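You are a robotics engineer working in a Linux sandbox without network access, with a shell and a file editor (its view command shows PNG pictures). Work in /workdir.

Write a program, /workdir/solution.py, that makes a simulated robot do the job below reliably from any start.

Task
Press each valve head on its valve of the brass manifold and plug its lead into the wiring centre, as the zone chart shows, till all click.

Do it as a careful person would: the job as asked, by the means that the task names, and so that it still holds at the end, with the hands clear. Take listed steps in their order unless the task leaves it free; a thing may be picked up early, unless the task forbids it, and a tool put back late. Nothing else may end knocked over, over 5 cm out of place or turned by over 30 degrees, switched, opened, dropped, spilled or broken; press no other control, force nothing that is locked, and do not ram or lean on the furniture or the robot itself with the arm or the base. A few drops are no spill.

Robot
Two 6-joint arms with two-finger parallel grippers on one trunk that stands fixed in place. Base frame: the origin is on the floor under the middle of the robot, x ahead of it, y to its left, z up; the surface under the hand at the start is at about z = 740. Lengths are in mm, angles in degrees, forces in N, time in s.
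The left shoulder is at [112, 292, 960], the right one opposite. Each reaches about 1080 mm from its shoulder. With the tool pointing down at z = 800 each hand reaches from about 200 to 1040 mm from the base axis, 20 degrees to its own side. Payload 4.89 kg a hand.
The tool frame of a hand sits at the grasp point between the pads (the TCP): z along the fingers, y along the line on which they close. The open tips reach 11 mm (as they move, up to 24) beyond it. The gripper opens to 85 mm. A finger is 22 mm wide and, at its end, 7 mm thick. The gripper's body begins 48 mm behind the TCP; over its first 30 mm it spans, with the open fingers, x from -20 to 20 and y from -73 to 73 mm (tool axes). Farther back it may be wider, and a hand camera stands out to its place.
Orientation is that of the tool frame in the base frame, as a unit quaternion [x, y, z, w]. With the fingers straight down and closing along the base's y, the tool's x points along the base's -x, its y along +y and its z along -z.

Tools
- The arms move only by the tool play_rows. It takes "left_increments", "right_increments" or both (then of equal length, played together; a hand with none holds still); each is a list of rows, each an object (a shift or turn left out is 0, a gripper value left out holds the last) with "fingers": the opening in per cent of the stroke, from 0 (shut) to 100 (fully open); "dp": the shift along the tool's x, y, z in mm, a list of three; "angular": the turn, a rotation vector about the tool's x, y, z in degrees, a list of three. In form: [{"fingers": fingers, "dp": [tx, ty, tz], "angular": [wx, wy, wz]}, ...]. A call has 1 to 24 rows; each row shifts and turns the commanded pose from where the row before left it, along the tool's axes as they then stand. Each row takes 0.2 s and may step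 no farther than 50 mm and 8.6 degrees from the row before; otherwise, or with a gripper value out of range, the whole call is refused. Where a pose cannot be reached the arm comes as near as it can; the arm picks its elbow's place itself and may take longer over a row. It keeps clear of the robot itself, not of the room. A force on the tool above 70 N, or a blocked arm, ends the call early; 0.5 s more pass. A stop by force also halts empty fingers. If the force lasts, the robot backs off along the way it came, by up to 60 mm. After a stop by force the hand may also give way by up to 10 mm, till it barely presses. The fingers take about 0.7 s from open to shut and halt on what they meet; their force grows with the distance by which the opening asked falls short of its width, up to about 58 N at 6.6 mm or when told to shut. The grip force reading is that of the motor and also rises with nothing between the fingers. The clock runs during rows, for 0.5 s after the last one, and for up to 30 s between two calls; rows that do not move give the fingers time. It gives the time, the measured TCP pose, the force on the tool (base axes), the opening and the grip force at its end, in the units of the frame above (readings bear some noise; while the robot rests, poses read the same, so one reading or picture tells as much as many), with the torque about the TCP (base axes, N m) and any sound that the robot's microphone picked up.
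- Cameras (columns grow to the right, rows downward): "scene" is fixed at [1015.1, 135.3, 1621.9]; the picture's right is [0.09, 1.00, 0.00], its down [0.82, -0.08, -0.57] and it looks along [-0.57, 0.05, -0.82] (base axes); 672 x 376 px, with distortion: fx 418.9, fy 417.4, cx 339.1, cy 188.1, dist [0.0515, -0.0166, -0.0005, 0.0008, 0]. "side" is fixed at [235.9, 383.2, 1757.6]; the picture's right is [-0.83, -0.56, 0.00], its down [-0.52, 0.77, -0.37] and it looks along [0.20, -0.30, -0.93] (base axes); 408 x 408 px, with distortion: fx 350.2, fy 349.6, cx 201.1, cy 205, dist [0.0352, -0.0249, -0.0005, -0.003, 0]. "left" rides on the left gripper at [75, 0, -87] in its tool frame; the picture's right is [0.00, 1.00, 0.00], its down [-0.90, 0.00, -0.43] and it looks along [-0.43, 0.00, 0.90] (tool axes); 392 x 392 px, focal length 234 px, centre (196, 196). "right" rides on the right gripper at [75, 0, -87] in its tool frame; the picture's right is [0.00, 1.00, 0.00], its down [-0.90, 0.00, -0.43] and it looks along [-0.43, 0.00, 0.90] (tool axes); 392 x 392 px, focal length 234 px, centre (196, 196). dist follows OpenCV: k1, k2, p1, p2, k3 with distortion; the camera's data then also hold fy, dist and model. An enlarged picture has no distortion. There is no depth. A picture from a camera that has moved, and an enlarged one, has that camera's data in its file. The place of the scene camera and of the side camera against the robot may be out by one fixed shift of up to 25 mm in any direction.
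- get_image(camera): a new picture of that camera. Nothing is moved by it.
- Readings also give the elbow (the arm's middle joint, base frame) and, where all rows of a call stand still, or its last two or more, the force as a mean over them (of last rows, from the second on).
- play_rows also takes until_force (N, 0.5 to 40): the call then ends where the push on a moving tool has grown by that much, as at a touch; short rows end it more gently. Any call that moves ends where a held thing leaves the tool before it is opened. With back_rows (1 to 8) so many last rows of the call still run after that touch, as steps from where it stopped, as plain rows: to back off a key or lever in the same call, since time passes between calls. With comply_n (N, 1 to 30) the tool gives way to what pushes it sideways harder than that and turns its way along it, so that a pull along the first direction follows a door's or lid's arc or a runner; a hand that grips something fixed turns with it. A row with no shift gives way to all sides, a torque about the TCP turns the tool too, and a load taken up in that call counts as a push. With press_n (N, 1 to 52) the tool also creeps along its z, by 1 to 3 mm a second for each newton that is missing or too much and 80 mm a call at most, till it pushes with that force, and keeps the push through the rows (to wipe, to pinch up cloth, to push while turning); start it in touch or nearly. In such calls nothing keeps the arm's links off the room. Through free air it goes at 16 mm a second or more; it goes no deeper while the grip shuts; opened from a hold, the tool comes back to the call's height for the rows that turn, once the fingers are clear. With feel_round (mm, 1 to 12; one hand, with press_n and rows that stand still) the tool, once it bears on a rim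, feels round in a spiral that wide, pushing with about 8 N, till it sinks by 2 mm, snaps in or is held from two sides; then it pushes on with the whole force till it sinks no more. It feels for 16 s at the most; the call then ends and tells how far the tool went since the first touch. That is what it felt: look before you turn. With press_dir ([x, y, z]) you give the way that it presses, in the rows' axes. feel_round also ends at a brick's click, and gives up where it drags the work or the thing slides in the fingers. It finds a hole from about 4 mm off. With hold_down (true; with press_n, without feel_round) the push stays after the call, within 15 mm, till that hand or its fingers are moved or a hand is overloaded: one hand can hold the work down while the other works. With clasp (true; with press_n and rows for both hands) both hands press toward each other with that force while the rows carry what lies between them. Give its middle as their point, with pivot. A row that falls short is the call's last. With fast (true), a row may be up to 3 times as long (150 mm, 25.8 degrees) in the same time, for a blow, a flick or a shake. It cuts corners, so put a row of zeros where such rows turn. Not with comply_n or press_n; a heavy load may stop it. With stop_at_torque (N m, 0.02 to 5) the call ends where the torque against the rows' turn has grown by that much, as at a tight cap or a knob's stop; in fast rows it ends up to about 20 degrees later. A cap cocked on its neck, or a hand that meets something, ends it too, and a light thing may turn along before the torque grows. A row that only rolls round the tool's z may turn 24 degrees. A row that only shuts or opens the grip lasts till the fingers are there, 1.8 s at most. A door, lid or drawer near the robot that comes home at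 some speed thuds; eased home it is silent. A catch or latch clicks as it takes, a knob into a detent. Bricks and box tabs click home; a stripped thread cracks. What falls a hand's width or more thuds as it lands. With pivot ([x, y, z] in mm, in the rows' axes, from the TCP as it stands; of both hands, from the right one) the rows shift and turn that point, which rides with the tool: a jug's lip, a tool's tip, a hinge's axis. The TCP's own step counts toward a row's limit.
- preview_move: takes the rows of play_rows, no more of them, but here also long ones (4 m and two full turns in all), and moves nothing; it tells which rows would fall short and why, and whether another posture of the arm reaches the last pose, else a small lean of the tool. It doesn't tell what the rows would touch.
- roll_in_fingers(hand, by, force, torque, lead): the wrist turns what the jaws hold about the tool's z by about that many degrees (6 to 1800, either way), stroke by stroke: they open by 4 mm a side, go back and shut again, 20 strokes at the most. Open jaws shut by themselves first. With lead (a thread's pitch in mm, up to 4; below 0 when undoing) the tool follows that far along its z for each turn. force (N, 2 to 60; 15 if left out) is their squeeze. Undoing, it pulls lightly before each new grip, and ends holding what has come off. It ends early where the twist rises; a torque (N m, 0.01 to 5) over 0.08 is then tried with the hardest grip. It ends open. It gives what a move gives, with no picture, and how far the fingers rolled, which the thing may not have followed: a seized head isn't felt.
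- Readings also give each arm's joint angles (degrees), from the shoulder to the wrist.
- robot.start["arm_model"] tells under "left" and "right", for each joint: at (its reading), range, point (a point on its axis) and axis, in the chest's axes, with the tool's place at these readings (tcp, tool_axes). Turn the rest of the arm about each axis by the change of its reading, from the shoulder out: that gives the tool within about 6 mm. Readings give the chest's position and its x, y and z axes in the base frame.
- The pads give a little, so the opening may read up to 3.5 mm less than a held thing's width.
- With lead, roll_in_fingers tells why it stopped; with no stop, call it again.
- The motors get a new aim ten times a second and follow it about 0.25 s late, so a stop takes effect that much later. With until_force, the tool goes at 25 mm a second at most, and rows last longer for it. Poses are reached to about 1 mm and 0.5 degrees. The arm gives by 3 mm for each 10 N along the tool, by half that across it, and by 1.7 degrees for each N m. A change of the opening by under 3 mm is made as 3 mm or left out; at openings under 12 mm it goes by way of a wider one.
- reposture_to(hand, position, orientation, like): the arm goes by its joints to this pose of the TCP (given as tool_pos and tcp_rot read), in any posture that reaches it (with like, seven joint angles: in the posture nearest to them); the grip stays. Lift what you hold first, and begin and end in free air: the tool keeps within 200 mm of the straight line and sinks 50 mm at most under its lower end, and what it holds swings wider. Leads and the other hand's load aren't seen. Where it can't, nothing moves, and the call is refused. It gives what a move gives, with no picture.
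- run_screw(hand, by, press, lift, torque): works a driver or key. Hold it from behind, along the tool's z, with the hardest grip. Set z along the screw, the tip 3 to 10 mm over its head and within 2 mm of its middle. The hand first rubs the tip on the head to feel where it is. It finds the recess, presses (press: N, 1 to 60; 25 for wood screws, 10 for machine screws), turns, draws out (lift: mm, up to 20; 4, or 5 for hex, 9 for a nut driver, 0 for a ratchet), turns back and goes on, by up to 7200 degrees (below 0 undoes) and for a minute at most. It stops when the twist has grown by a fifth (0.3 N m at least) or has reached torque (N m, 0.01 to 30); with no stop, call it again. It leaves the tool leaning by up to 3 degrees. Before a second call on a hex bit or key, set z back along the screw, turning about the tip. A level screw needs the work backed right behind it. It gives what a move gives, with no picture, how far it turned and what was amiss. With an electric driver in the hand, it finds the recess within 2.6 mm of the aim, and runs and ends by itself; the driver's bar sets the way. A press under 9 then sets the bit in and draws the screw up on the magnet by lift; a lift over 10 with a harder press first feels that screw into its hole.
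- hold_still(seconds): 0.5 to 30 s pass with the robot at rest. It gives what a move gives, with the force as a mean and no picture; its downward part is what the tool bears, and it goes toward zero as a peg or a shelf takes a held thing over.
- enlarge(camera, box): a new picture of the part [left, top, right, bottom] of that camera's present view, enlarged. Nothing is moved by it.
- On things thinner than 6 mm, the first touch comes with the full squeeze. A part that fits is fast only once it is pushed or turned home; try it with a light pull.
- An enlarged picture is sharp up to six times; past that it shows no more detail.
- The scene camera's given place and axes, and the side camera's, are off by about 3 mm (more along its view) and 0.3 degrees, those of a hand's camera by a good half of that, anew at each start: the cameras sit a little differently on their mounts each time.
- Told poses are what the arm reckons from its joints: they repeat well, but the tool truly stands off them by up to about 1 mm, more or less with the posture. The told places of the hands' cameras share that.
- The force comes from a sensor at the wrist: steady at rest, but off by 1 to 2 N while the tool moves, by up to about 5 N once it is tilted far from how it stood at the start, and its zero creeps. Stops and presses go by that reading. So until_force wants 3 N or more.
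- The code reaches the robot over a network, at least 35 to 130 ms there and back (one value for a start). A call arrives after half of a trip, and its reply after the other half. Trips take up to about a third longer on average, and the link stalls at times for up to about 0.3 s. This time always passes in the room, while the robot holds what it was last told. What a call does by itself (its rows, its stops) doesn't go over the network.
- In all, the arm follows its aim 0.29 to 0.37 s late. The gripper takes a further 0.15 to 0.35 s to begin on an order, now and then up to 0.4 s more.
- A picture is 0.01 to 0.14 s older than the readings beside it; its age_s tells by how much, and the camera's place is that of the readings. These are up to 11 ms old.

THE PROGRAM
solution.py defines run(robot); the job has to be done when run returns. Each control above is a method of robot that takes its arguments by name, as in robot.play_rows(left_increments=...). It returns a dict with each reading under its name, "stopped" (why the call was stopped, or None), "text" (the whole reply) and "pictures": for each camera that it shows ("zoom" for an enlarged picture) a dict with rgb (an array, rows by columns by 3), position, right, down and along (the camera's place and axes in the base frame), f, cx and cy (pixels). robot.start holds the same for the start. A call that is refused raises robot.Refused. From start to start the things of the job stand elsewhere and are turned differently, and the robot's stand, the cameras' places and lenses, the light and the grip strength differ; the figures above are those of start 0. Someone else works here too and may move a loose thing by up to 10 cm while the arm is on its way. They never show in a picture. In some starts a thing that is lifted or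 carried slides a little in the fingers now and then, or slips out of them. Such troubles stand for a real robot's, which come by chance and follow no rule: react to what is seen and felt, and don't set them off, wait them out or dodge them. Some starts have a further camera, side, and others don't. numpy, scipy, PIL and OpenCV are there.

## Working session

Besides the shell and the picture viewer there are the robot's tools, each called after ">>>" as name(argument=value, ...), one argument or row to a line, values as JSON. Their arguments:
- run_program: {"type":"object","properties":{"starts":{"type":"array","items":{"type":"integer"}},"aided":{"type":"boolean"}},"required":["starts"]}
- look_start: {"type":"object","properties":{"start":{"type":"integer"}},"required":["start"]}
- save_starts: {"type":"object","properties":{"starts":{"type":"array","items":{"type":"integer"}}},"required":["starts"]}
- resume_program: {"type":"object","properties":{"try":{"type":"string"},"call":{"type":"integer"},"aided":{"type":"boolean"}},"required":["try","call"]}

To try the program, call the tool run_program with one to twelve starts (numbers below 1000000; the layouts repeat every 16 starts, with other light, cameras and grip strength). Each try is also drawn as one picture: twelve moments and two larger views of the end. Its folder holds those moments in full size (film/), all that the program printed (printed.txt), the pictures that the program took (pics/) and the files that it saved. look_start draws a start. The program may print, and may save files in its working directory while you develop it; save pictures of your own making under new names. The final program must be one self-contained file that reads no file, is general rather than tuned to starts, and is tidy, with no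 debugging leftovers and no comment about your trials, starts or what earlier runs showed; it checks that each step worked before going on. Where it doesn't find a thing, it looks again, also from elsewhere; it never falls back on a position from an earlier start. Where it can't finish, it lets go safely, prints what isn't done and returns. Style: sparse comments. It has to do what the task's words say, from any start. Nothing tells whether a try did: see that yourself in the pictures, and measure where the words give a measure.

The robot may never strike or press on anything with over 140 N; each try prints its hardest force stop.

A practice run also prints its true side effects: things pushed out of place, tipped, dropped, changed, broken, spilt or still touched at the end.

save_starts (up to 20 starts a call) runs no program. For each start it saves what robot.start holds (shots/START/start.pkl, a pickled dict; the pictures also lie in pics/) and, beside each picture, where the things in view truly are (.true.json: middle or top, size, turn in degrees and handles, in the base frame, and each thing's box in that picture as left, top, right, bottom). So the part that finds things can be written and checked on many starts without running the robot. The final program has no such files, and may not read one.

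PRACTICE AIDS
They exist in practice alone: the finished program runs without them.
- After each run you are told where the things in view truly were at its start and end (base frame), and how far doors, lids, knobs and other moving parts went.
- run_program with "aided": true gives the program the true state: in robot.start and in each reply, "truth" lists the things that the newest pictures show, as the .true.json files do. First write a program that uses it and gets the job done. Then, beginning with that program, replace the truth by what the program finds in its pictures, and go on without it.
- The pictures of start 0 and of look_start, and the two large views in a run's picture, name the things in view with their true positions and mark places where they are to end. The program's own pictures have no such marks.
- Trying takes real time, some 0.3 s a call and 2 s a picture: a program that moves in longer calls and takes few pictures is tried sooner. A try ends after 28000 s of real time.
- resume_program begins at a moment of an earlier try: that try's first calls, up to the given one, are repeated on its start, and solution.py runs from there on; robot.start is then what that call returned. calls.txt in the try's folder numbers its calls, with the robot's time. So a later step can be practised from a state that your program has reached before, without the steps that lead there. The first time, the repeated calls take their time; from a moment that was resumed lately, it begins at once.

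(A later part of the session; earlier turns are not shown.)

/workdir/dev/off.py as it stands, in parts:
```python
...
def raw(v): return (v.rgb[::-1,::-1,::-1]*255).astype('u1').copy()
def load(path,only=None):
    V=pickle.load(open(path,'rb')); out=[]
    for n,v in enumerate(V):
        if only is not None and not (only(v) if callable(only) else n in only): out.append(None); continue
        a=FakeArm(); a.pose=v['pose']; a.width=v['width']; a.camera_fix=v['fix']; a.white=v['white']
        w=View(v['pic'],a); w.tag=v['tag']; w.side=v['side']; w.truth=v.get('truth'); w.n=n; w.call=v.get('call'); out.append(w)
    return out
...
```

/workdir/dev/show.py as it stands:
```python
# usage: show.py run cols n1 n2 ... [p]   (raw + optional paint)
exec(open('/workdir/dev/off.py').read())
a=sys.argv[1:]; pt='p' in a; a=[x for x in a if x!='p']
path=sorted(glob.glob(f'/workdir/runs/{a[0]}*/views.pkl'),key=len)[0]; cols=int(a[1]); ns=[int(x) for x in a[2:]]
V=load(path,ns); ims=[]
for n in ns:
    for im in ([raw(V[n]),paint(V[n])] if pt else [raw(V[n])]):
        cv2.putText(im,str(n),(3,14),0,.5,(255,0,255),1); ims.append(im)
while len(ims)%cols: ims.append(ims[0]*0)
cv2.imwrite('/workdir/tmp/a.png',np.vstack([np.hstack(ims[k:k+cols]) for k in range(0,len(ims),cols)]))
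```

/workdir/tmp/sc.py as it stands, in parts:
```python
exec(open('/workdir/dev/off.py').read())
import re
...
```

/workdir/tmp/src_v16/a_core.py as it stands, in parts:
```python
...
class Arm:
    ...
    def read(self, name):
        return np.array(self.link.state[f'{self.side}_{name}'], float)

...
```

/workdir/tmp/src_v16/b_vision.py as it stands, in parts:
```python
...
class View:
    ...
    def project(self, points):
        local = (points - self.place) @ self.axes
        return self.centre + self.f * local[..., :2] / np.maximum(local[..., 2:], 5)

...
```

```bash
cd /workdir; cat runs/016_start8/log.txt | cut -c1-200 | head -150 | grep -v "stop @\|heard @" | head -120; ls runs/016_start8 runs/016_start8/film
```

```text
__init__ @85 v26 (array([624.6, 199.1, 740. ]), array([ 598. , -150.1,  740. ]), array([853. , 116.6, 879. ]), np.float64(289.7000000000006), np.float64(-0.01), np.float64(0.16)) (3.7s)
survey @98 v30 gh [ 561 -113  761] t90; rh [564   5 761] t90; bh [389  44 761] t90; yh [319 225 761] t90; gp [412 136 745] t104 ![408.0, 134.0, 748.0]; rp [510 -34 748] t90; bp [ 401 -126  748] t90; y
======== @98 v30 head yellow
find @108 v33 yellow head [319.8 225.8 761.3] tilt 90 ax -62 ex 28 m 0.88 err [-0.2 -1.2 -0.7] T90/29.0 
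run @109 v33 [325.8 214.5 771.6] left stand cost 146 open 61 tilt 20->70 goal [419.7 254.5 766. ]
sight_hold @118 v35 d [-0.2 -0.4 -0.5] ang 0.1 c 0.67 w 42.8 | nominal err [-0.3  0.5  0.7] T0/66.0 | seen err [-0.4  0.1  0.2] T 
find @133 v38 yellow head [419.  254.3 766. ] tilt 0 ax 0 ex -21 m 0.91 err [-1.  -0.7  0. ] T0/67.0 
run @134 v38 [419.  254.3 785. ] right fit cost 2 open 61 tilt 0->0 goal [624.6 106.1 856. ]
sight_hold @143 v40 d [ 0.1 -0.5 -0.6] ang 0.5 c 0.67 w 42.3 | nominal err [-0.1  0.2  0.2] T0/-92.0 | seen err [-0.1 -0.3 -0.4] T 
press @158 v40 True off [-0.2  1.7  0.1] F [-4.2  0.5 22.6] 
survey @175 v44 gh [ 561 -113  761] t90; rh [564   5 761] t90; bh [389  44 761] t90; gp [412 136 746] t101 ![408.0, 134.0, 748.0]; rp [510 -34 748] t90; bp [ 401 -126  748] t90; yp [509 137 748] t90 (
======== @175 v44 head red
find @184 v47 red head [563.7   4.9 761.3] tilt 90 ax 9 ex 99 m 0.87 err [-0.3 -1.1  0.3] T90/100.0 
run @185 v47 [563.9   3.6 766.1] left lay cost 258 open 61 tilt 15->0 goal [449.7 234.5 761.3]
sight_hold @195 v49 d [-1.1 -0.2  0.5] ang -0.0 c 0.72 w 52.1 | nominal err [ 0.9  0.2 -0.5] T90/-170.0 | seen err [-0.2 -0.  -0. ] T 
find @209 v52 red head [453.8 234.6 761.3] tilt 90 ax 100 ex -170 m 0.89 err [-0.2 -0.4 -0.7] T90/-169.0 
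run @210 v52 [451.  250.4 769.7] left stand cost 173 open 61 tilt 40->50 goal [449.7 234.5 766. ]
sight_hold @219 v54 d [0.  3.2 1.2] ang 2.1 c 0.66 w 43.1 | nominal err [ 0.3 -2.4  0.3] T1/-102.0 | seen err [0.3 0.8 1.4] T1/- 
find @233 v57 red head [446.8 231.8 766. ] tilt 0 ax 0 ex 166 m 0.92 err [-0.2 -0.2  0. ] T0/-101.0 
run @234 v57 [446.8 231.8 785. ] left fit cost 3 open 61 tilt 0->0 goal [624.6 230.1 856. ]
SETBACK @241 v58 the red head is no longer where it was
survey @254 v62 gh [ 561 -112  761] t90; rh [446 232 766] t0; bh [389  44 761] t90; rp [512 -33 748] t90; bp [ 401 -126  748] t90; yp [518 128 751] t83 (3.1s)
======== @254 v62 head blue
find @264 v65 blue head [389.3  42.9 761.3] tilt 90 ax 12 ex 102 m 0.85 err [-0.7 -1.1  0.3] T90/-77.0 
run @265 v65 [397.6  44.7 770.8] left stand cost 181 open 61 tilt 30->60 goal [389.7  44.5 766. ]
sight_hold @276 v67 d [-0.2 -0.7  0.3] ang -0.6 c 0.71 w 42.3 | nominal err [-0.4 -0.1 -0.1] T0/-103.0 | seen err [-0.7 -0.7  0.2] T 
find @290 v70 blue head [390.   43.6 766. ] tilt 0 ax 0 ex 169 m 0.91 err [-0.  -0.4  0. ] T0/-103.0 
run @291 v70 [390.   43.6 785. ] left fit cost 2 open 61 tilt 0->0 goal [624.6 168.1 856. ]
sight_hold @300 v72 d [-0.   0.1 -0.1] ang 0.5 c 0.71 w 42.8 | nominal err [ 0.8 -1.   0.1] T0/-62.0 | seen err [ 0.7 -0.9  0. ] T 
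press @317 v72 True off [0.4 0.  0.1] F [-5.5  2.2 32.6] 
survey @334 v76 gh [ 561 -112  761] t90; rh [446 232 766] t0; rp [511 -33 748] t90; bp [ 410 -129  748] t90; yp [519 128 750] t91 (2.4s)
======== @334 v76 head red
find @344 v79 red head [446.8 231.6 766. ] tilt 0 ax 0 ex 168 m 0.63 err [-0.2 -0.4  0. ] T0/-101.0 
run @345 v79 [446.8 231.6 785. ] left fit cost 47 open 61 tilt 0->0 goal [624.6 230.1 856. ]
sight_hold @354 v81 d [-0.1 -0.3 -0.4] ang -0.1 c 0.00 w 42.0 | nominal err [-0.3 -0.6  0. ] T0/-76.0 | seen err [-0.4 -0.9 -0.4] T 
press @370 v81 True off [-0.1  0.4  0.1] F [-8.4  0.4 29.9] 
survey @387 v85 gh [ 561 -112  761] t90; gp [412 136 748] t98; rp [513 -32 748] t90; bp [ 410 -129  748] t90; yp [519 128 750] t78 (2.3s)
======== @387 v85 head green
find @397 v88 green head [ 561.7 -113.   761.3] tilt 90 ax 133 ex -137 m 0.87 err [-0.3 -1.   0.3] T90/-137.0 
run @398 v88 [ 549.8 -100.2  768.4] left stand cost 137 open 52 tilt 50->40 goal [419.7   4.5 766. ]
sight_hold @408 v90 d [ 0.4 -0.5  6.6] ang -2.6 c 0.71 w 42.3 | nominal err [-0.5 -0.2 -1.1] T1/-58.0 | seen err [-0.1 -0.7  5.5] T 
find @422 v93 green head [423.6   2.9 770.5] tilt 8 ax -11 ex -145 m 0.90 err [-0.4 -1.1  1.5] T9/-58.0 
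run @423 v93 [426.2   2.4 789.3] left fit cost 12 open 61 tilt 8->0 goal [624.7 292.1 856. ]
sight_hold @432 v95 d [ 0.1 -0.4 -2.4] ang 1.6 c 0.71 w 42.8 | nominal err [-0.3 -0.8  1.5] T1/-59.0 | seen err [-0.2 -1.2 -0.8] T 
press @446 v95 True off [ 0.3  0.2 -0.5] F [-4.9 -1.2 23.8] 
survey @464 v99 gp [449 152 748] t90; rp [550  -7 752] t86; bp [ 415 -131  748] t90; yp [524 128 752] t84 (2.2s)
======== @464 v99 plug red
find @474 v102 red plug [550.1  -8.2 748. ] tilt 90 ax 41 ex 0 m 0.88 err [ 0.1 -0.2  0. ] T90/-49.0 
run @475 v102 [538.4 -18.3 772.1] left fit cost 15 open 34 tilt 30->30 goal [583.8 -75.1 784.4]
sight_hold @485 v104 d [ 0. -0.  0.] ang 1.7 c 0.68 w 16.0 | nominal err [-0.4  0.1  0.2] T90/-90.0 | seen err [-0.4  0.1  0.2] T 
press @499 v104 True off [ 1.5 -0.  -0.1] F [-15.7   2.    2.9] 
survey @516 v108 gp [449 152 748] t90; bp [ 415 -131  748] t90; yp [524 128 751] t84 
======== @516 v108 plug yellow
find @526 v111 yellow plug [524.4 127.7 748. ] tilt 90 ax -114 ex 0 m 0.90 err [-0.6 -1.3  0. ] T90/155.0 
run @527 v111 [522.1 122.6 768.9] left lay cost 99 open 25 tilt 15->15 goal [479.7  54.5 748. ]
sight_hold @538 v113 d [ 0.7 -0.1  0.3] ang -13.3 c 0.67 w 16.0 | nominal err [-0.2 -0.1 -0.1] T90/-100.0 | seen err [ 0.5 -0.3  0.1] T 
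SETBACK @545 v113 the yellow plug has slid too far in the fingers
survey @558 v117 bp [ 415 -130  748] t90; yp [528 121 752] t91; gp [478 194 748] t0 ![454.0, 146.0, 748.0] GUESS 
======== @558 v117 plug yellow
find @568 v120 yellow plug [528.8 120.8 750.8] tilt 90 ax -106 ex 164 m 0.88 err [-0.2 -1.2  0.8] T90/164.0 
run @569 v120 [523.1 129.2 773.1] left fit cost 53 open 25 tilt 23->12 goal [ 583.9 -125.1  784.4]
sight_hold @579 v122 d [-0.5  0.  -0.5] ang -0.3 c 0.66 w 16.0 | nominal err [ 0.4  0.1 -0.1] T91/-121.0 | seen err [-0.1  0.1 -0.6] T 
press @592 v122 True off [ 2.  -0.2 -0.7] F [-9.7  0.3 -1.4] 
survey @609 v126 bp [ 415 -130  748] t90; gp [502 191 748] t0 ![457.0, 142.0, 748.0] GUESS 
======== @609 v126 plug blue
find @620 v129 blue plug [ 415.6 -131.2  748. ] tilt 90 ax -17 ex 0 m 0.84 err [-0.4 -1.2  0. ] T90/-106.0 
run @621 v129 [ 400.8 -126.7  772.1] left fit cost 13 open 34 tilt 30->30 goal [ 584.2 -225.1  784.4]
sight_hold @631 v131 d [0.1 0.  0.2] ang 0.9 c 0.62 w 16.0 | nominal err [ 0.1  0.3 -0.8] T90/-90.0 | seen err [ 0.2  0.3 -0.6] T 
press @646 v131 True off [2.2 0.1 0. ] F [-19.5   3.1   3.1] 
survey @663 v135 gp [466 132 748] t90 
======== @663 v135 plug green
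find @673 v138 green plug [465.5 131.1 748. ] tilt 90 ax -70 ex 0 m 0.79 err [-0.5 -0.9  0. ] T90/20.0 
run @674 v138 [458.  151.9 771. ] left fit cost 32 open 34 tilt 42->42 goal [ 584.  -175.1  784.4]
SETBACK @688 v139 the green plug is held back
survey @702 v143 gp [634 251 748] t0 ![463.0, 131.0, 750.0] GUESS 
======== @702 v143 plug green
find @712 v146 None 
SETBACK @712 v146 there is no room to grasp the green plug
survey @725 v150 gp [462 130 748] t90 
======== @725 v150 plug green
find @735 v153 green plug [462.8 129.6 750.5] tilt 87 ax -73 ex -174 m 0.74 err [-0.2 -1.4  0.5] T90/19.0 
run @736 v153 [453.7 138.8 773.4] left fit cost 61 open 34 tilt 27->20 goal [ 584.  -175.1  784.4]
SETBACK @750 v154 the green plug is held back
survey @763 v158 gp [462 130 753] t58 
======== @763 v158 plug green
find @773 v161 green plug [463.  129.7 750.4] tilt 91 ax -73 ex -160 m 0.54 err [ 0.  -1.3  0.4] T90/19.0 
run @774 v161 [457.4 127.7 771.4] left lay cost 94 open 34 tilt 16->0 goal [459.7  94.5 748. ]
sight_hold @784 v163 d [-0.7 -0.1 -0.5] ang 1.0 c 0.65 w 16.0 | nominal err [ 0.5 -0.1  0.3] T90/100.0 | seen err [-0.2 -0.2 -0.2] T 
find @798 v166 green plug [458.   86.6 750.2] tilt 86 ax -19 ex -119 m 0.76 err [ 0.  -1.4  0.2] T90/73.0 
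run @799 v166 [429.4 104.3 772.3] left tow cost 129 open 18 tilt 0->0 goal [378.7  29.4 785. ]
grip @803 v166 w 2.5 z 768.1 
survey @821 v170 gp [405  48 748] t90 
======== @821 v170 plug green
find @830 v173 green plug [404.9  47.7 750.6] tilt 90 ax -52 ex -144 m 0.71 err [-1.1 -1.3  0.6] T90/40.0 
run @831 v173 [387.8  62.7 773. ] right fit cost 115 open 34 tilt 44->42 goal [ 584.  -175.1  784.4]
SETBACK @845 v174 the green plug is held back
survey @858 v178 gp [404  48 748] t90 
======== @858 v178 plug green
find @868 v181 green plug [404.   47.7 748. ] tilt 90 ax -55 ex 0 m 0.71 err [-1.  -1.3 -2. ] T90/38.0 
run @869 v181 [400.6  52.5 768.6] right lay cost 111 open 34 tilt 12->12 goal [419.7  74.5 748. ]
sight_hold @879 v183 d [-0.1 -0.  -0.1] ang 0.1 c 0.61 w 16.5 | nominal err [ 0.1 -0.6 -0.9] T90/100.0 | seen err [-0.  -0.6 -1. ] T 
find @895 v186 green plug [424.7  72.1 748. ] tilt 90 ax -23 ex 0 m 0.67 err [-0.3 -1.9 -2. ] T90/70.0 
run @896 v186 [410.6  78.2 772.1] left fit cost 118 open 34 tilt 30->30 goal [ 584.  -175.1  784.4]
SETBACK @910 v187 the green plug is held back
survey @923 v191 gp [424  69 751] t94 
======== @923 v191 plug green
find @933 v194 green plug [424.5  67.7 751.1] tilt 86 ax -30 ex -133 m 0.57 err [-0.5 -1.3  1.1] T90/63.0 
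run @934 v194 [414.7  66.5 773.6] left lay cost 156 open 34 tilt 21->12 goal [429.7  64.5 748. ]
sight_hold @944 v196 d [-1.1  0.2 -1.2] ang 4.1 c 0.62 w 16.0 | nominal err [ 0.2 -0.8  1.5] T86/80.0 | seen err [-0.9 -0.6  0.3] T 
find @958 v199 green plug [429.8  61.1 750.4] tilt 89 ax -20 ex -113 m 0.62 err [-0.2 -0.9  0.4] T90/71.0 
run @959 v199 [409.   97.4 766.5] left tow cost 161 open 18 tilt 0->0 goal [ 417.5 -177.8  785. ]
grip @965 v199 w 2.0 z 764.4 
survey @984 v203 gp [427 -65 754] t101 
======== @984 v203 plug green
find @993 v206 green plug [427.1 -65.1 755.4] tilt 108 ax 134 ex 61 m 0.82 err [-0.9 -1.1  0.4] T109/62.0 
run @994 v206 [446.1 -60.  776.2] right fit cost 262 open 25 tilt 43->30 goal [ 584.  -175.1  784.4]
SETBACK @1007 v207 the green plug is held back
survey @1021 v211 gp [429 -62 754] t87 
======== @1021 v211 plug green
find @1032 v214 green plug [429.3 -62.1 755.5] tilt 88 ax 122 ex 31 m 0.82 err [ 0.3 -0.1  1.5] T85/27.0 
runs/016_start8:
calls.txt
film
film.png
log.txt
pics
printed.txt
solution.py
trace.txt
views.pkl

runs/016_start8/film:
00_0s.png
01_56s.png
02_111s.png
03_198s.png
04_308s.png
05_479s.png
06_696s.png
07_860s.png
08_1058s.png
09_1374s.png
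10_1694s.png
11_2050s.png
```

```bash
cd /workdir; python3 dev/show.py 016_start8 4 96 97 98 99 131 132 133 134 166 167 168 169; python3 -c "
import cv2
a=cv2.imread('tmp/a.png'); print(a.shape)"
```

```text
(1176, 1568, 3)
```

View /workdir/tmp/a.png

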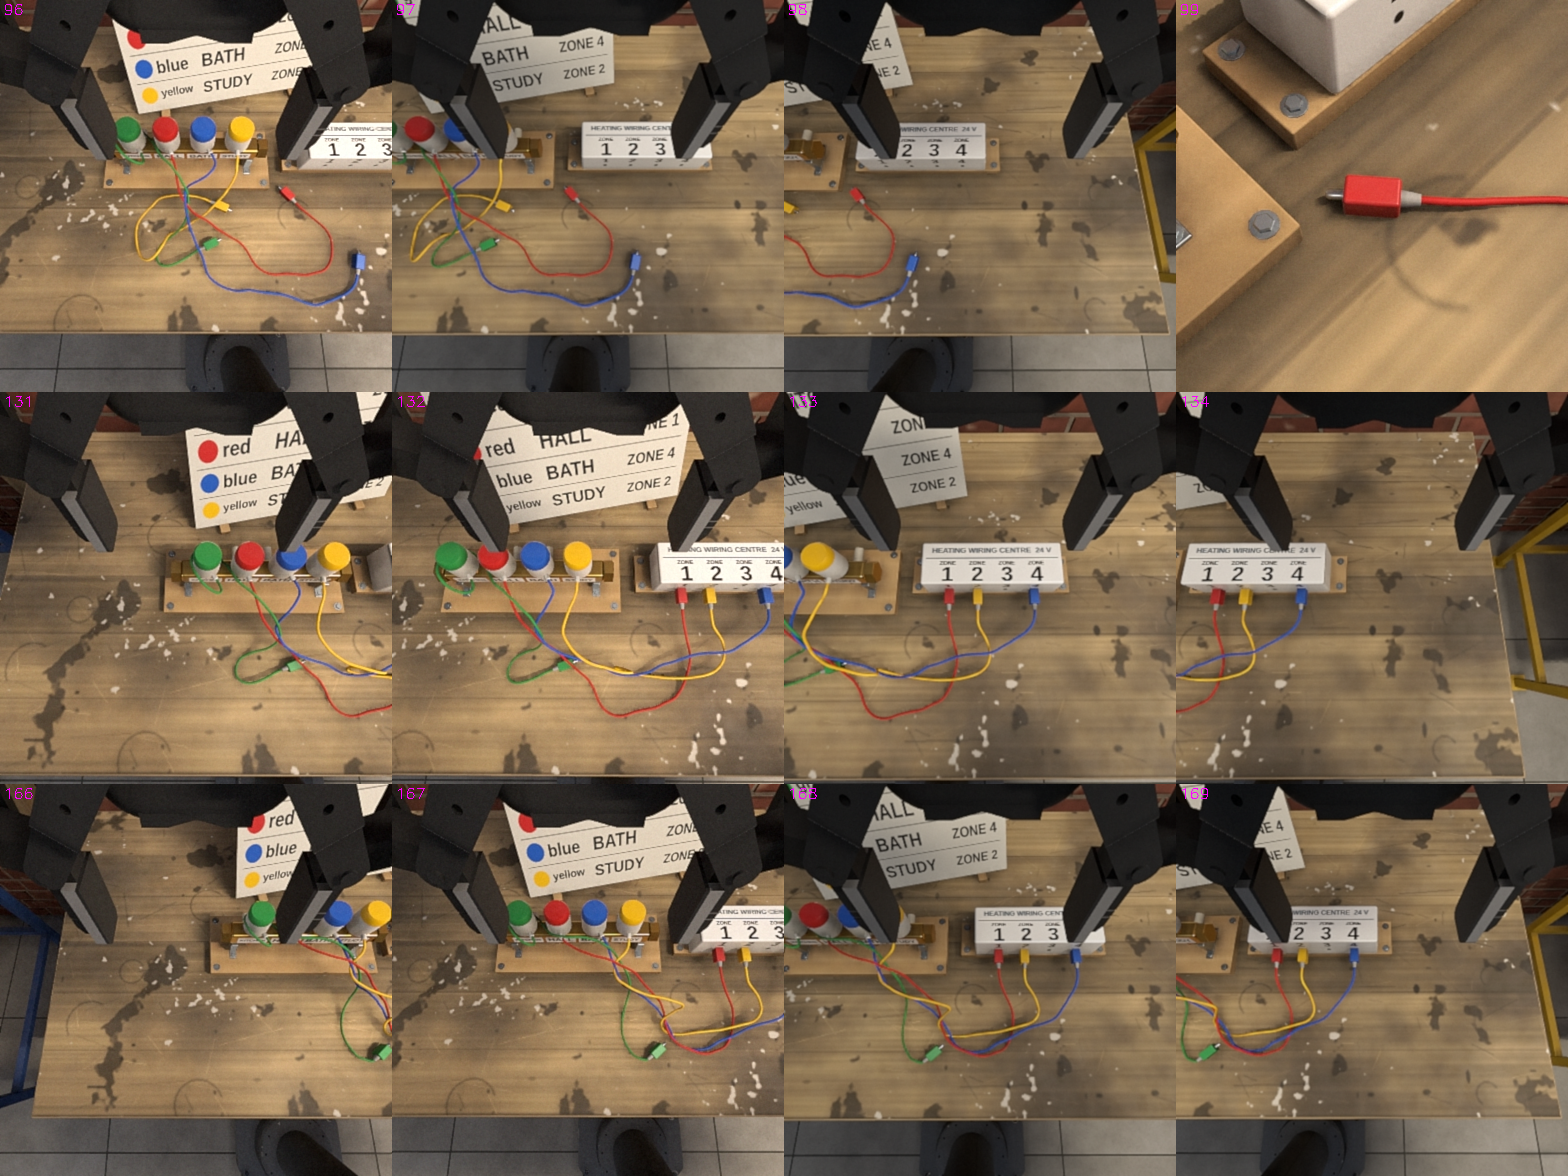

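```bash
cd /workdir; grep -E "^(67[5-9]|68[0-9]|74[0-9]|83[3-9]|84[0-3]|90[0-7]|99[6-9]|100[0-5]) " runs/016_start8/trace.txt | cut -c1-170; python3 dev/show.py 016_start8 4 135 136 137 138 139 140 141 142 199 200 201 202
```

```text
675 1181 move l 22  [444.2 189.2 815.6] F [-1.  -0.1  1.6] w 34.4  
676 1182 check_place l 1  [444.1 189.6 815.3] F [-1.7 -0.1  1.6] w 34.4  
678 1186 move l 12 {'until_force': 6} [458.2 152.2 770.5] F [-1.   0.1  1.6] w 34.4  
679 1187 g l 1  [458.2 152.3 770.5] F [-1.2 -0.3  1.6] w 16.0  
680 1193 move l 6 {'until_force': 11} [457.9 151.4 890.2] F [-1.1  0.1  0.7] w 16.0  
681 1206 move l 17 {'until_force': 20} [ 522.2 -122.8  887.7] F [0.  4.3 0.7] w 16.0 stopped in row 16 (left hand): the force on the tool changed by as much as was asked;
682 1206 move l 1 {'until_force': 11} [ 522.8 -122.9  889.9] F [0.  4.6 0.7] w 16.0  
683 1218 move l 15 {'until_force': 20} [457.  150.2 890.6] F [-1.   0.   1.1] w 16.0  
684 1223 move l 5 {'until_force': 11} [457.6 152.1 800.9] F [-1.1 -0.2  1.6] w 16.0  
685 1225 move l 8 {'until_force': 5} [457.5 151.9 770.2] F [-0.5  0.1  2.3] w 16.0 stopped in row 8 (left hand): the force on the tool changed by as much as was asked; th
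686 1227 g l 1  [457.5 151.9 770.2] F [-0.6  0.2  1.5] w 31.6  
687 1230 move l 4 {'until_force': 7} [444.4 190.  814.5] F [-1.3 -0.3  1. ] w 31.6  
688 1236 move l 7 {'until_force': 7} [443.7 190.  934.9] F [-1.   0.5  1.2] w 31.6  
689 1239 move l 14  [ 446.5  354.5 1151.1] F [-1.2 -0.1  0.7] w 85.1  
741 1319 move l 13 {'until_force': 6} [453.3 139.  773.5] F [-1.  -0.1  1.4] w 33.9  
742 1320 g l 1  [453.2 139.1 773.5] F [-0.8  0.   1.2] w 16.5  
743 1324 move l 5 {'until_force': 11} [453.6 139.4 859.7] F [-0.7  0.3  0.6] w 16.5  
744 1337 move l 17 {'until_force': 11} [ 531.  -130.1  859.4] F [1.  7.4 0.9] w 16.0 stopped in row 16 (left hand): the force on the tool changed by as much as was asked;
745 1349 move l 14 {'until_force': 11} [448.5 135.7 857.6] F [-0.9  0.1  1.5] w 16.0  
746 1352 move l 3 {'until_force': 11} [453.6 139.6 803.7] F [-1.   0.2  1.2] w 16.0  
747 1354 move l 8 {'until_force': 5} [454.4 139.3 773.3] F [-0.8  0.6  1.4] w 16.0 stopped in row 8 (left hand): the force on the tool changed by as much as was asked; th
748 1356 g l 1  [454.3 139.3 773.3] F [-0.6  0.5  1.1] w 31.9  
749 1359 move l 3 {'until_force': 7} [433.4 157.5 827. ] F [-0.7  0.4  1.3] w 31.9  
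833 1524 check_place r 1  [356.7  89.5 817. ] F [-1.2 -0.1  1.6] w 33.9  
835 1528 move r 13 {'until_force': 6} [387.2  62.6 773.3] F [-0.8 -0.3  1.3] w 33.9  
836 1529 g r 1  [387.1  62.6 773.2] F [-1.  -0.2  1.7] w 16.0  
837 1538 move r 10 {'until_force': 11} [387.4  63.1 960.8] F [-0.4 -0.1  0.4] w 16.0  
838 1548 move r 14 {'until_force': 20} [ 502.  -121.   958.2] F [ 1.7  6.3 -0.9] w 16.0 stopped in row 12 (right hand): the force on the tool changed by as much as was as
839 1548 move r 1 {'until_force': 11} [ 501.7 -120.9  959.3] F [ 1.4  6.6 -1. ] w 16.0  
840 1558 move r 11 {'until_force': 11} [386.6  61.  960.5] F [-0.2 -0.1  1.1] w 16.0  
841 1565 move r 8 {'until_force': 11} [387.9  63.5 802.5] F [-0.8  0.1  2. ] w 16.0  
842 1568 move r 8 {'until_force': 5} [387.4  63.8 772.9] F [-0.2 -0.2  2.4] w 16.0 stopped in row 8 (right hand): the force on the tool changed by as much as was asked; t
843 1569 g r 1  [387.3  63.8 772.9] F [-0.5 -0.1  1.7] w 31.6  
900 1676 move l 13 {'until_force': 6} [410.6  78.6 772.3] F [-0.7  0.2  1.1] w 33.6  
901 1677 g l 1  [410.5  78.7 772.5] F [-1.   0.4  1.9] w 16.8  
902 1683 move l 6 {'until_force': 11} [410.3  78.6 889.8] F [-1.1  0.2  0.9] w 16.8  
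903 1693 move l 15 {'until_force': 11} [ 516.3 -127.9  888.6] F [1.  7.2 0. ] w 16.5 stopped in row 13 (left hand): the force on the tool changed by as much as was asked;
904 1694 move l 1 {'until_force': 11} [ 515.1 -127.9  889.7] F [1.2 7.5 0.1] w 16.5  
905 1704 move l 12 {'until_force': 11} [407.9  75.5 889.5] F [-0.5  0.4  0.9] w 16.5  
906 1709 move l 5 {'until_force': 11} [410.9  78.6 801.5] F [-0.4  0.2  1.1] w 16.5  
907 1711 move l 8 {'until_force': 5} [411.1  78.5 772.2] F [-1.1 -0.2  1.8] w 16.5 stopped in row 8 (left hand): the force on the tool changed by as much as was asked; th
996 1878 check_place r 1  [485.  -47.1 820.3] F [-1.  -0.9  0.8] w 25.5  
998 1882 move r 13 {'until_force': 6} [446.7 -60.4 776.6] F [-0.8 -0.6  0.3] w 25.5  
999 1884 g r 1  [446.8 -60.4 776.6] F [-0.7 -0.6  0.5] w 16.0  
1000 1889 move r 6 {'until_force': 11} [446.2 -60.3 890.3] F [-0.7 -0.9 -0.1] w 16.0  
1001 1895 move r 20 {'until_force': 20} [ 525.3 -153.4  891.9] F [-0.5  6.4  0.4] w 16.0 stopped in row 19 (right hand): the force on the tool changed by as much as was a
1002 1901 move r 16 {'until_force': 20} [447.1 -61.7 890.6] F [-1.1 -1.1  0.1] w 16.0  
1003 1905 move r 5 {'until_force': 11} [445.1 -60.2 805.9] F [-0.9 -0.6  0.8] w 16.0  
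1004 1908 move r 8 {'until_force': 5} [445.2 -60.3 776.5] F [-1.3 -1.2  1.5] w 16.0 stopped in row 8 (right hand): the force on the tool changed by as much as was asked; 
1005 1909 g r 1  [445.1 -60.4 776.5] F [-1.4 -0.8  0.9] w 31.6  
```

View /workdir/tmp/a.png

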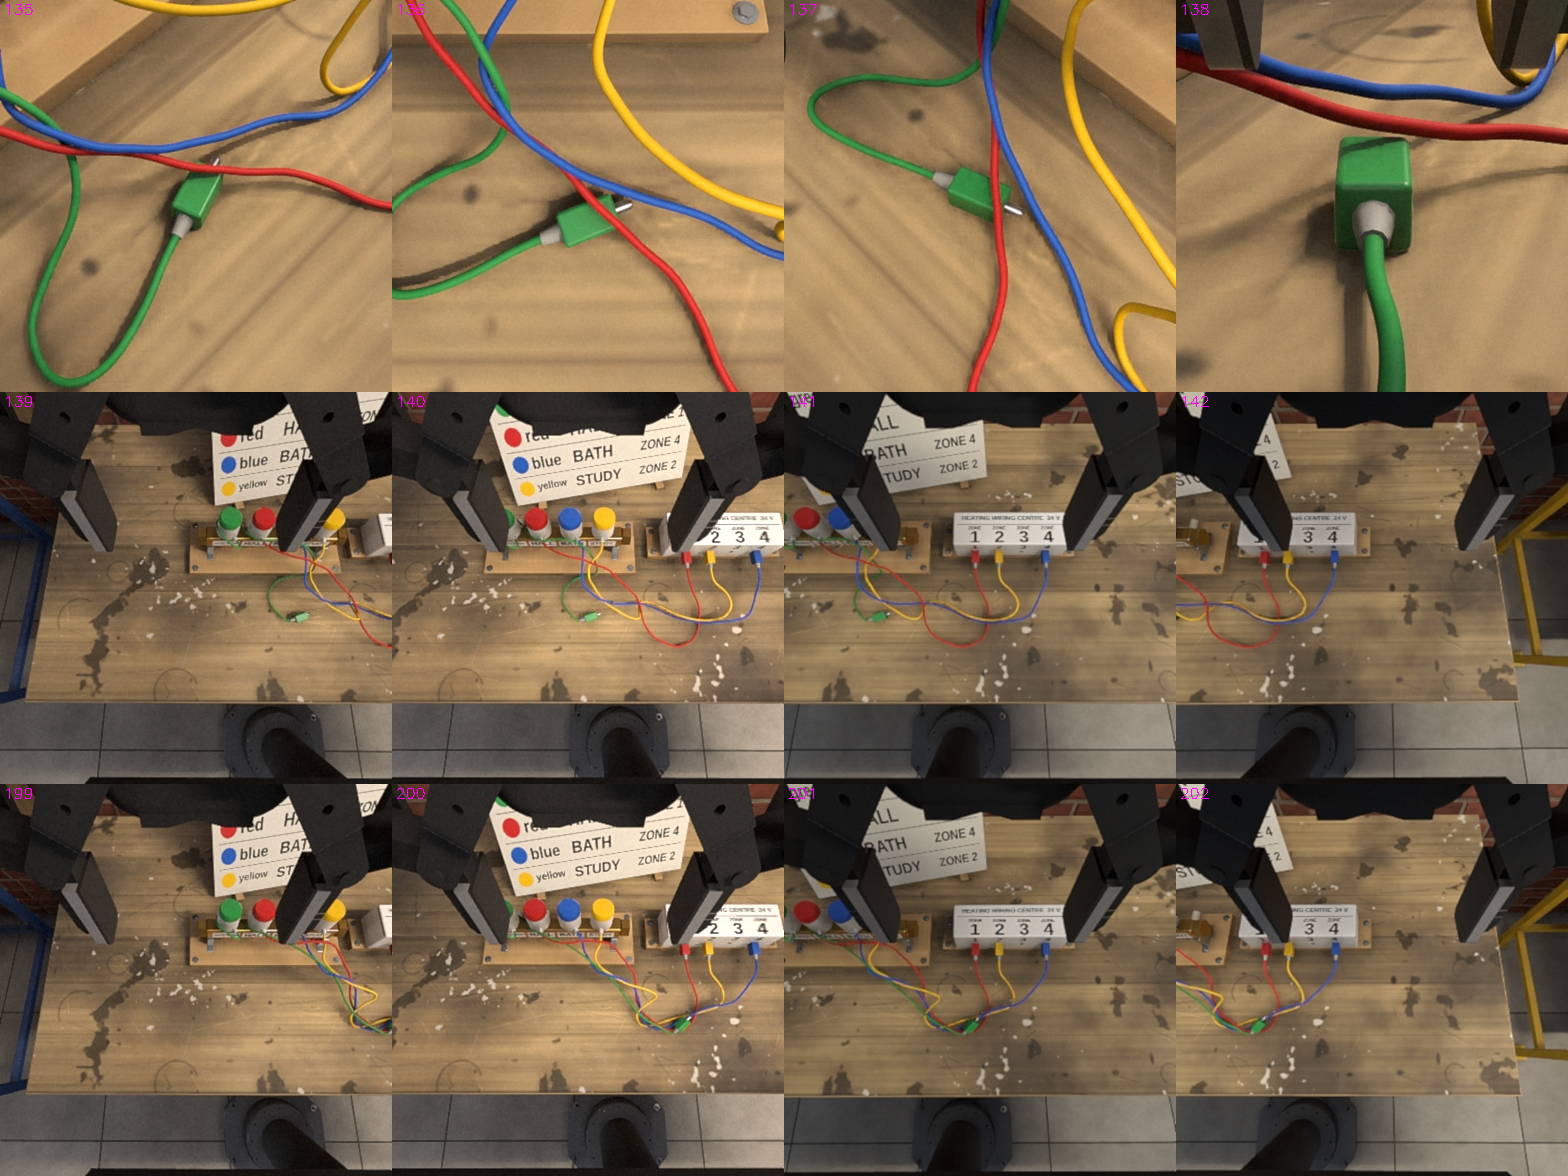

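```bash
cd /workdir; cat > tmp/z.py <<'E'
exec(open('/workdir/dev/off.py').read())
path='/workdir/runs/016_start8/views.pkl'
ns=[95,96,122,131,132,139,140,199,200,221,222]
V=load(path,ns); ims=[]
for n in ns:
    v=V[n]; im=raw(v)
    u=v.project(np.array([[605,250,820.]]))[0] if hasattr(v,'project') else None
    print(n,u)
    if u is None: break
    x,y=int(u[0]),int(u[1]); h=49 if n<221 else 130
    x=min(max(x,h),392-h);y=min(max(y,h),392-h)
    c=cv2.resize(im[y-h:y+h,x-h:x+h],(392,392),interpolation=cv2.INTER_CUBIC); cv2.putText(c,str(n),(3,14),0,.5,(255,0,255),1); ims.append(c)
while len(ims)%4: ims.append(ims[0]*0)
cv2.imwrite('/workdir/tmp/a.png',np.vstack([np.hstack(ims[k:k+4]) for k in range(0,len(ims),4)]))
E
sed -n 1,110p src/b_vision.py
```

```text
# ---------------------------------------------------------------- pictures

def finger_reach(opening):
    return 24.5 - 13.0 * (min(opening, STROKE) / STROKE) ** 2.8


def gripper_parts(opening):
    """Corners of the convex parts of the gripper that its own camera sees, in the tool frame."""
    tip, half = finger_reach(opening), opening / 2
    parts = [box_corners((-20, -45, -85), (20, 45, -47))]
    for side in (-1, 1):
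        parts.append(box_corners((-12, side * (half - 0.5), tip - 42), (12, side * (half + 14), tip + 1)))
        parts.append(np.vstack([box_corners((-20, side * half, tip - 60), (20, side * (half + 35), tip - 36)),
                                box_corners((-20, side * 5, -85), (20, side * 75, -70))]))
    return parts


class View:
    """A hand camera's picture, with how well each pixel suits each colour."""

    def __init__(self, picture, arm):
        self.picture, self.arm = picture, arm
        self.rgb = np.asarray(picture['rgb'], np.float32) / 255
        self.f, self.centre = picture['f'], np.array([picture['cx'], picture['cy']]) - 0.5
        self.tool, self.opening = arm.pose, arm.width
        self.adjust(arm.camera_fix)
        self.clear = 1 - self.outline([self.tool[0] + part @ self.tool[1].T for part in gripper_parts(self.opening)])
        self._shades = None

    def adjust(self, fix):
        axes = np.column_stack([self.picture[name] for name in ('right', 'down', 'along')])
        self.place = self.picture['position'] + axes @ fix[:3]
        self.axes = axes @ Rotation.from_rotvec(fix[3:], degrees=True).as_matrix()

    def project(self, points):
        local = (points - self.place) @ self.axes
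        return self.centre + self.f * local[..., :2] / np.maximum(local[..., 2:], 5)

    def rays(self, pixels):
        flat = (np.asarray(pixels, float) - self.centre) / self.f
        return np.concatenate([flat, np.ones_like(flat[..., :1])], axis=-1) @ self.axes.T

    def on_level(self, pixels, z):
        rays = self.rays(pixels)
        return self.place + rays * (z - self.place[2]) / np.minimum(rays[..., 2:], -1e-3)

    def sample(self, image, points, outside=0.0):
        pixels = self.project(points).astype(np.float32)
        return cv2.remap(image, pixels, None, cv2.INTER_LINEAR, borderValue=(outside,) * 3)

    def outline(self, parts):
        """The pixels that convex parts, each given by its corners, cover."""
        mask = np.zeros(self.rgb.shape[:2], np.uint8)
        for corners in parts:
            pixels = np.clip(self.project(corners), -2000, 2000)
            cv2.fillConvexPoly(mask, cv2.convexHull(np.round(pixels * 8).astype(np.int32)), 1, shift=3)
        return mask.astype(np.float32)

    @property
    def shades(self):
        if self._shades is None:
            clipped = ramp(self.rgb.min(axis=2, keepdims=True), 0.8, 0.95)
            gain = (1 - clipped) / self.arm.white.astype(np.float32) + clipped
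            rgb = cv2.GaussianBlur(self.rgb * gain, (0, 0), 0.6)
            hue, saturation, value = cv2.split(cv2.cvtColor(rgb, cv2.COLOR_RGB2HSV))
            lit = ramp(value, 0.07, 0.14)

            def tint(middle, width, least):
                return ramp(abs(wrap(hue - middle)), width * 1.4, width) * ramp(saturation, least, least + 0.12) * lit

            # Gloss makes yellow nearly as pale as the wood, but leaves it much stronger in green over blue.
            amber = rgb[..., 1] - rgb[..., 2]
            wood = max(np.median(np.append(amber[(abs(hue - 35) < 5) & (saturation > 0.15)], 0)), 0.07)
            glossy = tint(56, 14, 0.2) * ramp(amber / wood, 2.0, 2.6)
            self._shades = {'green': tint(135, 35, 0.22), 'red': tint(352, 18, 0.32), 'blue': tint(222, 22, 0.27),
                            'yellow': np.maximum(tint(50, 11, 0.48), glossy), 'wood': tint(35, 12, 0.1), 'value': value,
                            'white': ramp(saturation, 0.24, 0.14) * ramp(value, 0.16, 0.28)}
        return self._shades


def level_grid(middle, half_x, half_y, step, z):
    xs, ys = np.meshgrid(np.arange(-half_x, half_x, step), np.arange(-half_y, half_y, step), indexing='ij')
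    return np.stack([middle[0] + xs, middle[1] + ys, np.full(xs.shape, z)], axis=-1)


def white_point(views):
    """The colour cast of a camera, from the white and grey things that it shows."""
    pixels = np.vstack([cv2.blur(view.rgb, (3, 3))[view.clear > 0] for view in views])
    pixels = pixels[(pixels.max(axis=1) < 0.97) & (pixels.min(axis=1) > 0.4)]
    tints = pixels / pixels.mean(axis=1, keepdims=True)
    white = np.ones(3)
    for width in (0.15, 0.09, 0.06):
        near = np.abs(tints - white).max(axis=1) < width
        if near.sum() > 200:
            white = np.median(tints[near], axis=0)
    return white


def calibrate(views, middle):
    """The shift and turn of a hand camera on its mount that makes the bench's grain agree between its views."""
    grid = level_grid(middle, 150, 170, 1.0, TABLE)
    maps, valid = [], []
    for view in views:
        grey = view.sample(view.rgb.mean(axis=2), grid)
        detail = cv2.GaussianBlur(grey, (0, 0), 1.2) - cv2.GaussianBlur(grey, (0, 0), 5)
        spread = np.sqrt(cv2.GaussianBlur(detail ** 2, (0, 0), 10)) + 0.003
        maps.append(np.clip(128 + 40 * detail / spread, 0, 255).astype(np.uint8))
        bare = view.clear * (sum(view.shades[colour] for colour in COLOURS) < 0.3)
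        valid.append(cv2.erode((view.sample(bare, grid) > 0.99).astype(np.uint8), np.ones((25, 25), np.uint8)))
    pairs = []
```

```bash
cd /workdir; python3 tmp/z.py; sed -n 200,270p src/c_fixtures.py
```

```text
95 [114.1 236.8]
96 [233.9 236.7]
122 [160.3 203.7]
131 [160.5 203.8]
132 [290.5 203.8]
139 [144.  241.4]
140 [251.9 241.4]
199 [143.7 241.9]
200 [253.2 242.2]
221 [747.6 248.6]
222 [737.5 248.2]
        for pair in ((0, 1), (2, 3)):
            middle = p + R @ VALVES[list(pair)].mean(axis=0)
            view = arm.peer(middle, 20 + back / 2, 200 + up, aside / 2, span=150)
            evidence = Evidence([view], valve_shape(1.5), near=middle)
            for k in pair:
                spot = evidence.climb(p + R @ VALVES[k], R, [X, Y], [], 2, 0.1)[0]
                if evidence.match(spot, R) > 0.55:
                    spots[k] = spot
        return fit_row(spots, VALVES)

    def measure_box(self, back, aside, up):
        arm, (p, R), spots = self.link.use(self.link.right), self.box, {}
        for pair in ((0, 1), (2, 3)):
            view = arm.peer(p + R @ SOCKETS[list(pair)].mean(axis=0), 170 + back, 170 + up, aside, lean=15, span=130)
            sighted = {k: sight_socket(view, p + R @ SOCKETS[k], R, 8) for k in pair}
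            spots.update({k: spot for k, spot in sighted.items() if spot is not None})
        return fit_row(spots, SOCKETS)

    def read_assignment(self, back, aside, up):
        arm, (p, R), digits = self.link.use(self.link.right), self.box, []
        sockets = p + SOCKETS @ R.T
        for pair in (sockets[:2], sockets[2:]):
            view = arm.peer(pair.mean(axis=0) + Z * 20, 190 + back, 130 + up, aside, lean=25, span=130)
            digits += [read_digit(view, socket, R) for socket in pair]

        arm, (p, R), labels = self.link.use(self.link.left), self.manifold, []
        valves = p + VALVES @ R.T
        for pair in (valves[:2], valves[2:]):
            view = arm.peer(pair.mean(axis=0) - Z * 35, 200 + back, 130 + up, aside, lean=25, span=150)
            labels += [read_label(view, valve, R) for valve in pair]

        p, R = self.chart
        view = arm.peer(p, 430 + back, 290 + up, aside, yaw=bearing(-R[:, 2]), lean=50, span=480)
        p, R, _ = Evidence([view], chart_shape(6), near=p).climb(p, R, [X, Y], [Z / 100], 4, 0.3)
        rooms, zones = zip(*read_chart(view, p, R).values())
        return (dict(zip(COLOURS, valves[list(pair_up(rooms, labels))])),
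                dict(zip(COLOURS, sockets[list(pair_up(zones, digits))])))

    def lay_out(self):
        """Works out what the fixed things hide in pictures, what room they take and what room they leave."""
        def part(pose, low, high):
            return pose[0] + box_corners(low, high) @ pose[1].T

        top = BOARD_TOP - TABLE
        bar = part(self.manifold, (-19, -152, top), (19, 152, 84))
        valves = part(self.manifold, (-20, -113, top), (20, 113, VALVE_TOP - TABLE))
        case = part(self.box, (0, -BOX_HALF, top), (BOX_DEPTH, BOX_HALF, BOX_TOP - TABLE))
        self.claims = [('yellow', bar), ('white', bar), ('white', valves), ('white', case)]
        self.claims += [(colour, chart_corners(*self.chart)) for colour in (*COLOURS, 'white')]
        manifold = [bar, valves, part(self.manifold, (-66, -171, 0), (66, 171, top + 1)),
                    part(self.manifold, (-38, -122, 0), (0, 122, top + 8)), part(self.manifold, (0, -105, 0), (66, 105, 60))]
        self.obstacles = [obstacle(points, self.manifold[1][:, 0]) for points in manifold]
        self.obstacles += [obstacle(points, self.box[1][:, 0]) for points in (case, part(self.box, (-4, -146, 0), (80, 146, top + 1)))]
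        for low in np.linspace(-CHART_HALF[0], CHART_HALF[0], 6)[:-1]:
            face = part(self.chart, (low - 25, -CHART_HALF[1] - 5, -60), (low + 60, CHART_HALF[1] + 5, 8))
            self.obstacles.append(obstacle(face, self.chart[1][:, 2]))
        self.obstacles.append(obstacle(box_corners((-100, -520, 0), (min(190, self.edge), 520, TABLE + 57))))
        self.middle = np.array([self.edge + 190, (self.manifold[0][1] + self.box[0][1]) / 2, TABLE])
        spots = level_grid(self.middle, 140, 400, 10.0, TABLE).reshape(-1, 3)
        self.spots = spots[spots[:, 0] < min(self.manifold[0][0], self.box[0][0]) - 70]

    def span(self, colour):
        return np.linalg.norm(self.sockets[colour] - self.valves[colour])

    def home(self, kind, colour):
        """The pose of a fitted plug, or of a fitted head; a lead with far to go leaves it more toward the sockets."""
        if kind == 'plug':
            inward = self.box[1][:, 0]
            return self.sockets[colour] - inward * PLUG_LENGTH / 2, frame(inward, Z)
        sideways = 0.7 * ramp(self.span(colour), 250, 420) * unit(self.box[0] - self.manifold[0])
        return at_height(self.valves[colour], VALVE_SEAT + HEAD_LENGTH / 2), frame(Z, sideways - self.manifold[1][:, 0])
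```

View /workdir/tmp/a.png

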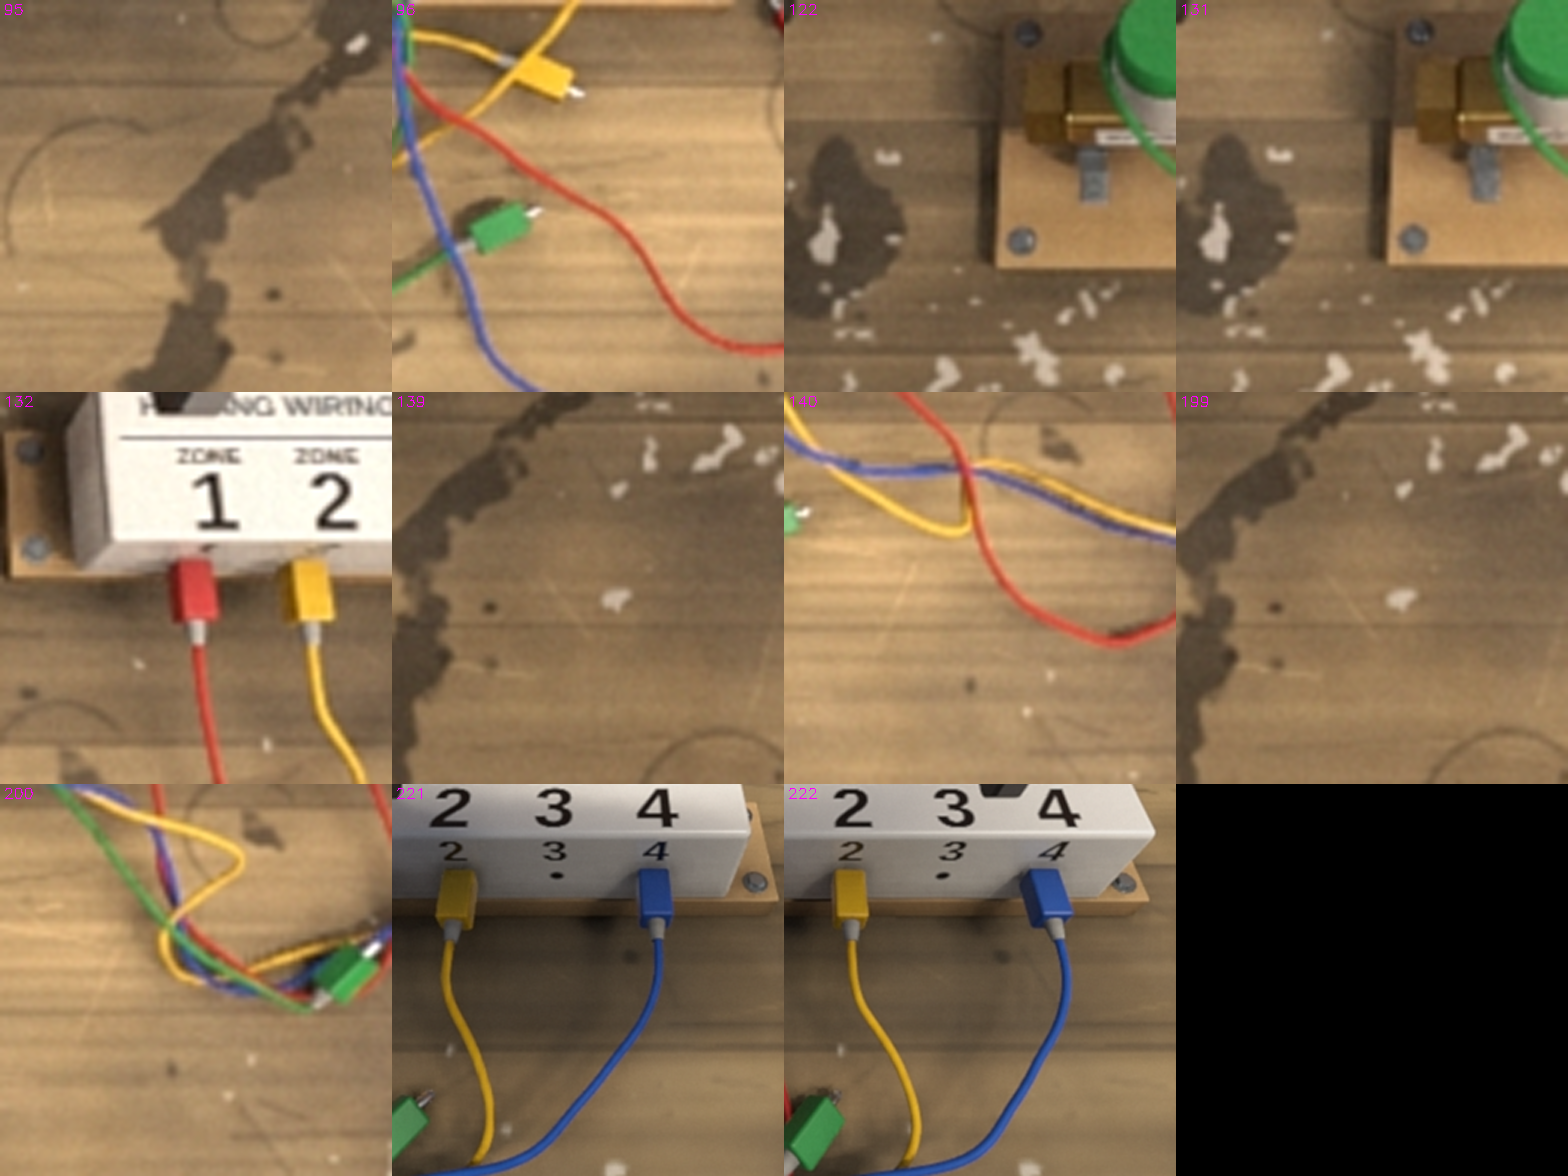

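```bash
cd /workdir; sed -i 's/x,y=int(u\[0\]),int(u\[1\])/x,y=391-int(u[0]),391-int(u[1])/; s/ns=\[95,96,122,131,132,139,140,199,200,221,222\]/ns=[90,91,92,93,94,95,96,122,131,132,139,140]/; s/h=49 if n<221 else 130/h=49 if n>94 else 196/' tmp/z.py; python3 tmp/z.py >/dev/null; grep -E "^(42[3-9]|43[0-9]|44[0-9]) " runs/016_start8/trace.txt | cut -c1-130 | head -14
```

```text
424 735 move l 19  [434.7  -0.1 848.4] F [-0.6 -0.2  1.5] w 60.5  
425 736 check_place l 1  [434.7   0.  848.5] F [-0.7 -0.3  1.5] w 60.5  
427 739 move l 12 {'until_force': 6} [426.7   1.5 789. ] F [-0.4 -0.1  1.3] w 60.5  
428 741 g l 1  [426.7   1.5 789.2] F [-0.4 -0.7  1.5] w 42.8  
429 746 move l 6 {'until_force': 11} [426.2   1.9 895.8] F [-0.5 -0.3 -0.3] w 42.8  
430 760 move l 16 {'until_force': 11} [550.  291.2 895.5] F [-0.9 -0.5 -0.2] w 42.8  
431 760 sight_hold l 1  [550.  291.  895.5] F [-1.3 -0.5 -0.1] w 42.8  
433 764 move l 4 {'until_force': 11} [624.8 291.7 897.4] F [-1.7 -0.3  0.1] w 42.8  
434 766 move l 3 {'until_force': 6} [624.4 291.7 891.8] F [-0.6 -0.7  0.5] w 42.8  
435 767 move l 2 {'until_force': 6} [624.9 292.6 887.8] F [-1.4 -1.   0.8] w 42.8  
436 768 move l 1  [625.  292.6 885.5] F [-1.2 -0.3  0.2] w 42.8  
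437 769 move l 1  [625.  292.8 884. ] F [-0.7 -0.6  0.7] w 42.8  
438 770 move l 1  [624.9 292.7 882. ] F [-0.9 -0.6  0.4] w 42.8  
439 771 move l 1  [624.7 292.4 880.6] F [-0.8 -0.6  0.5] w 42.8  
```

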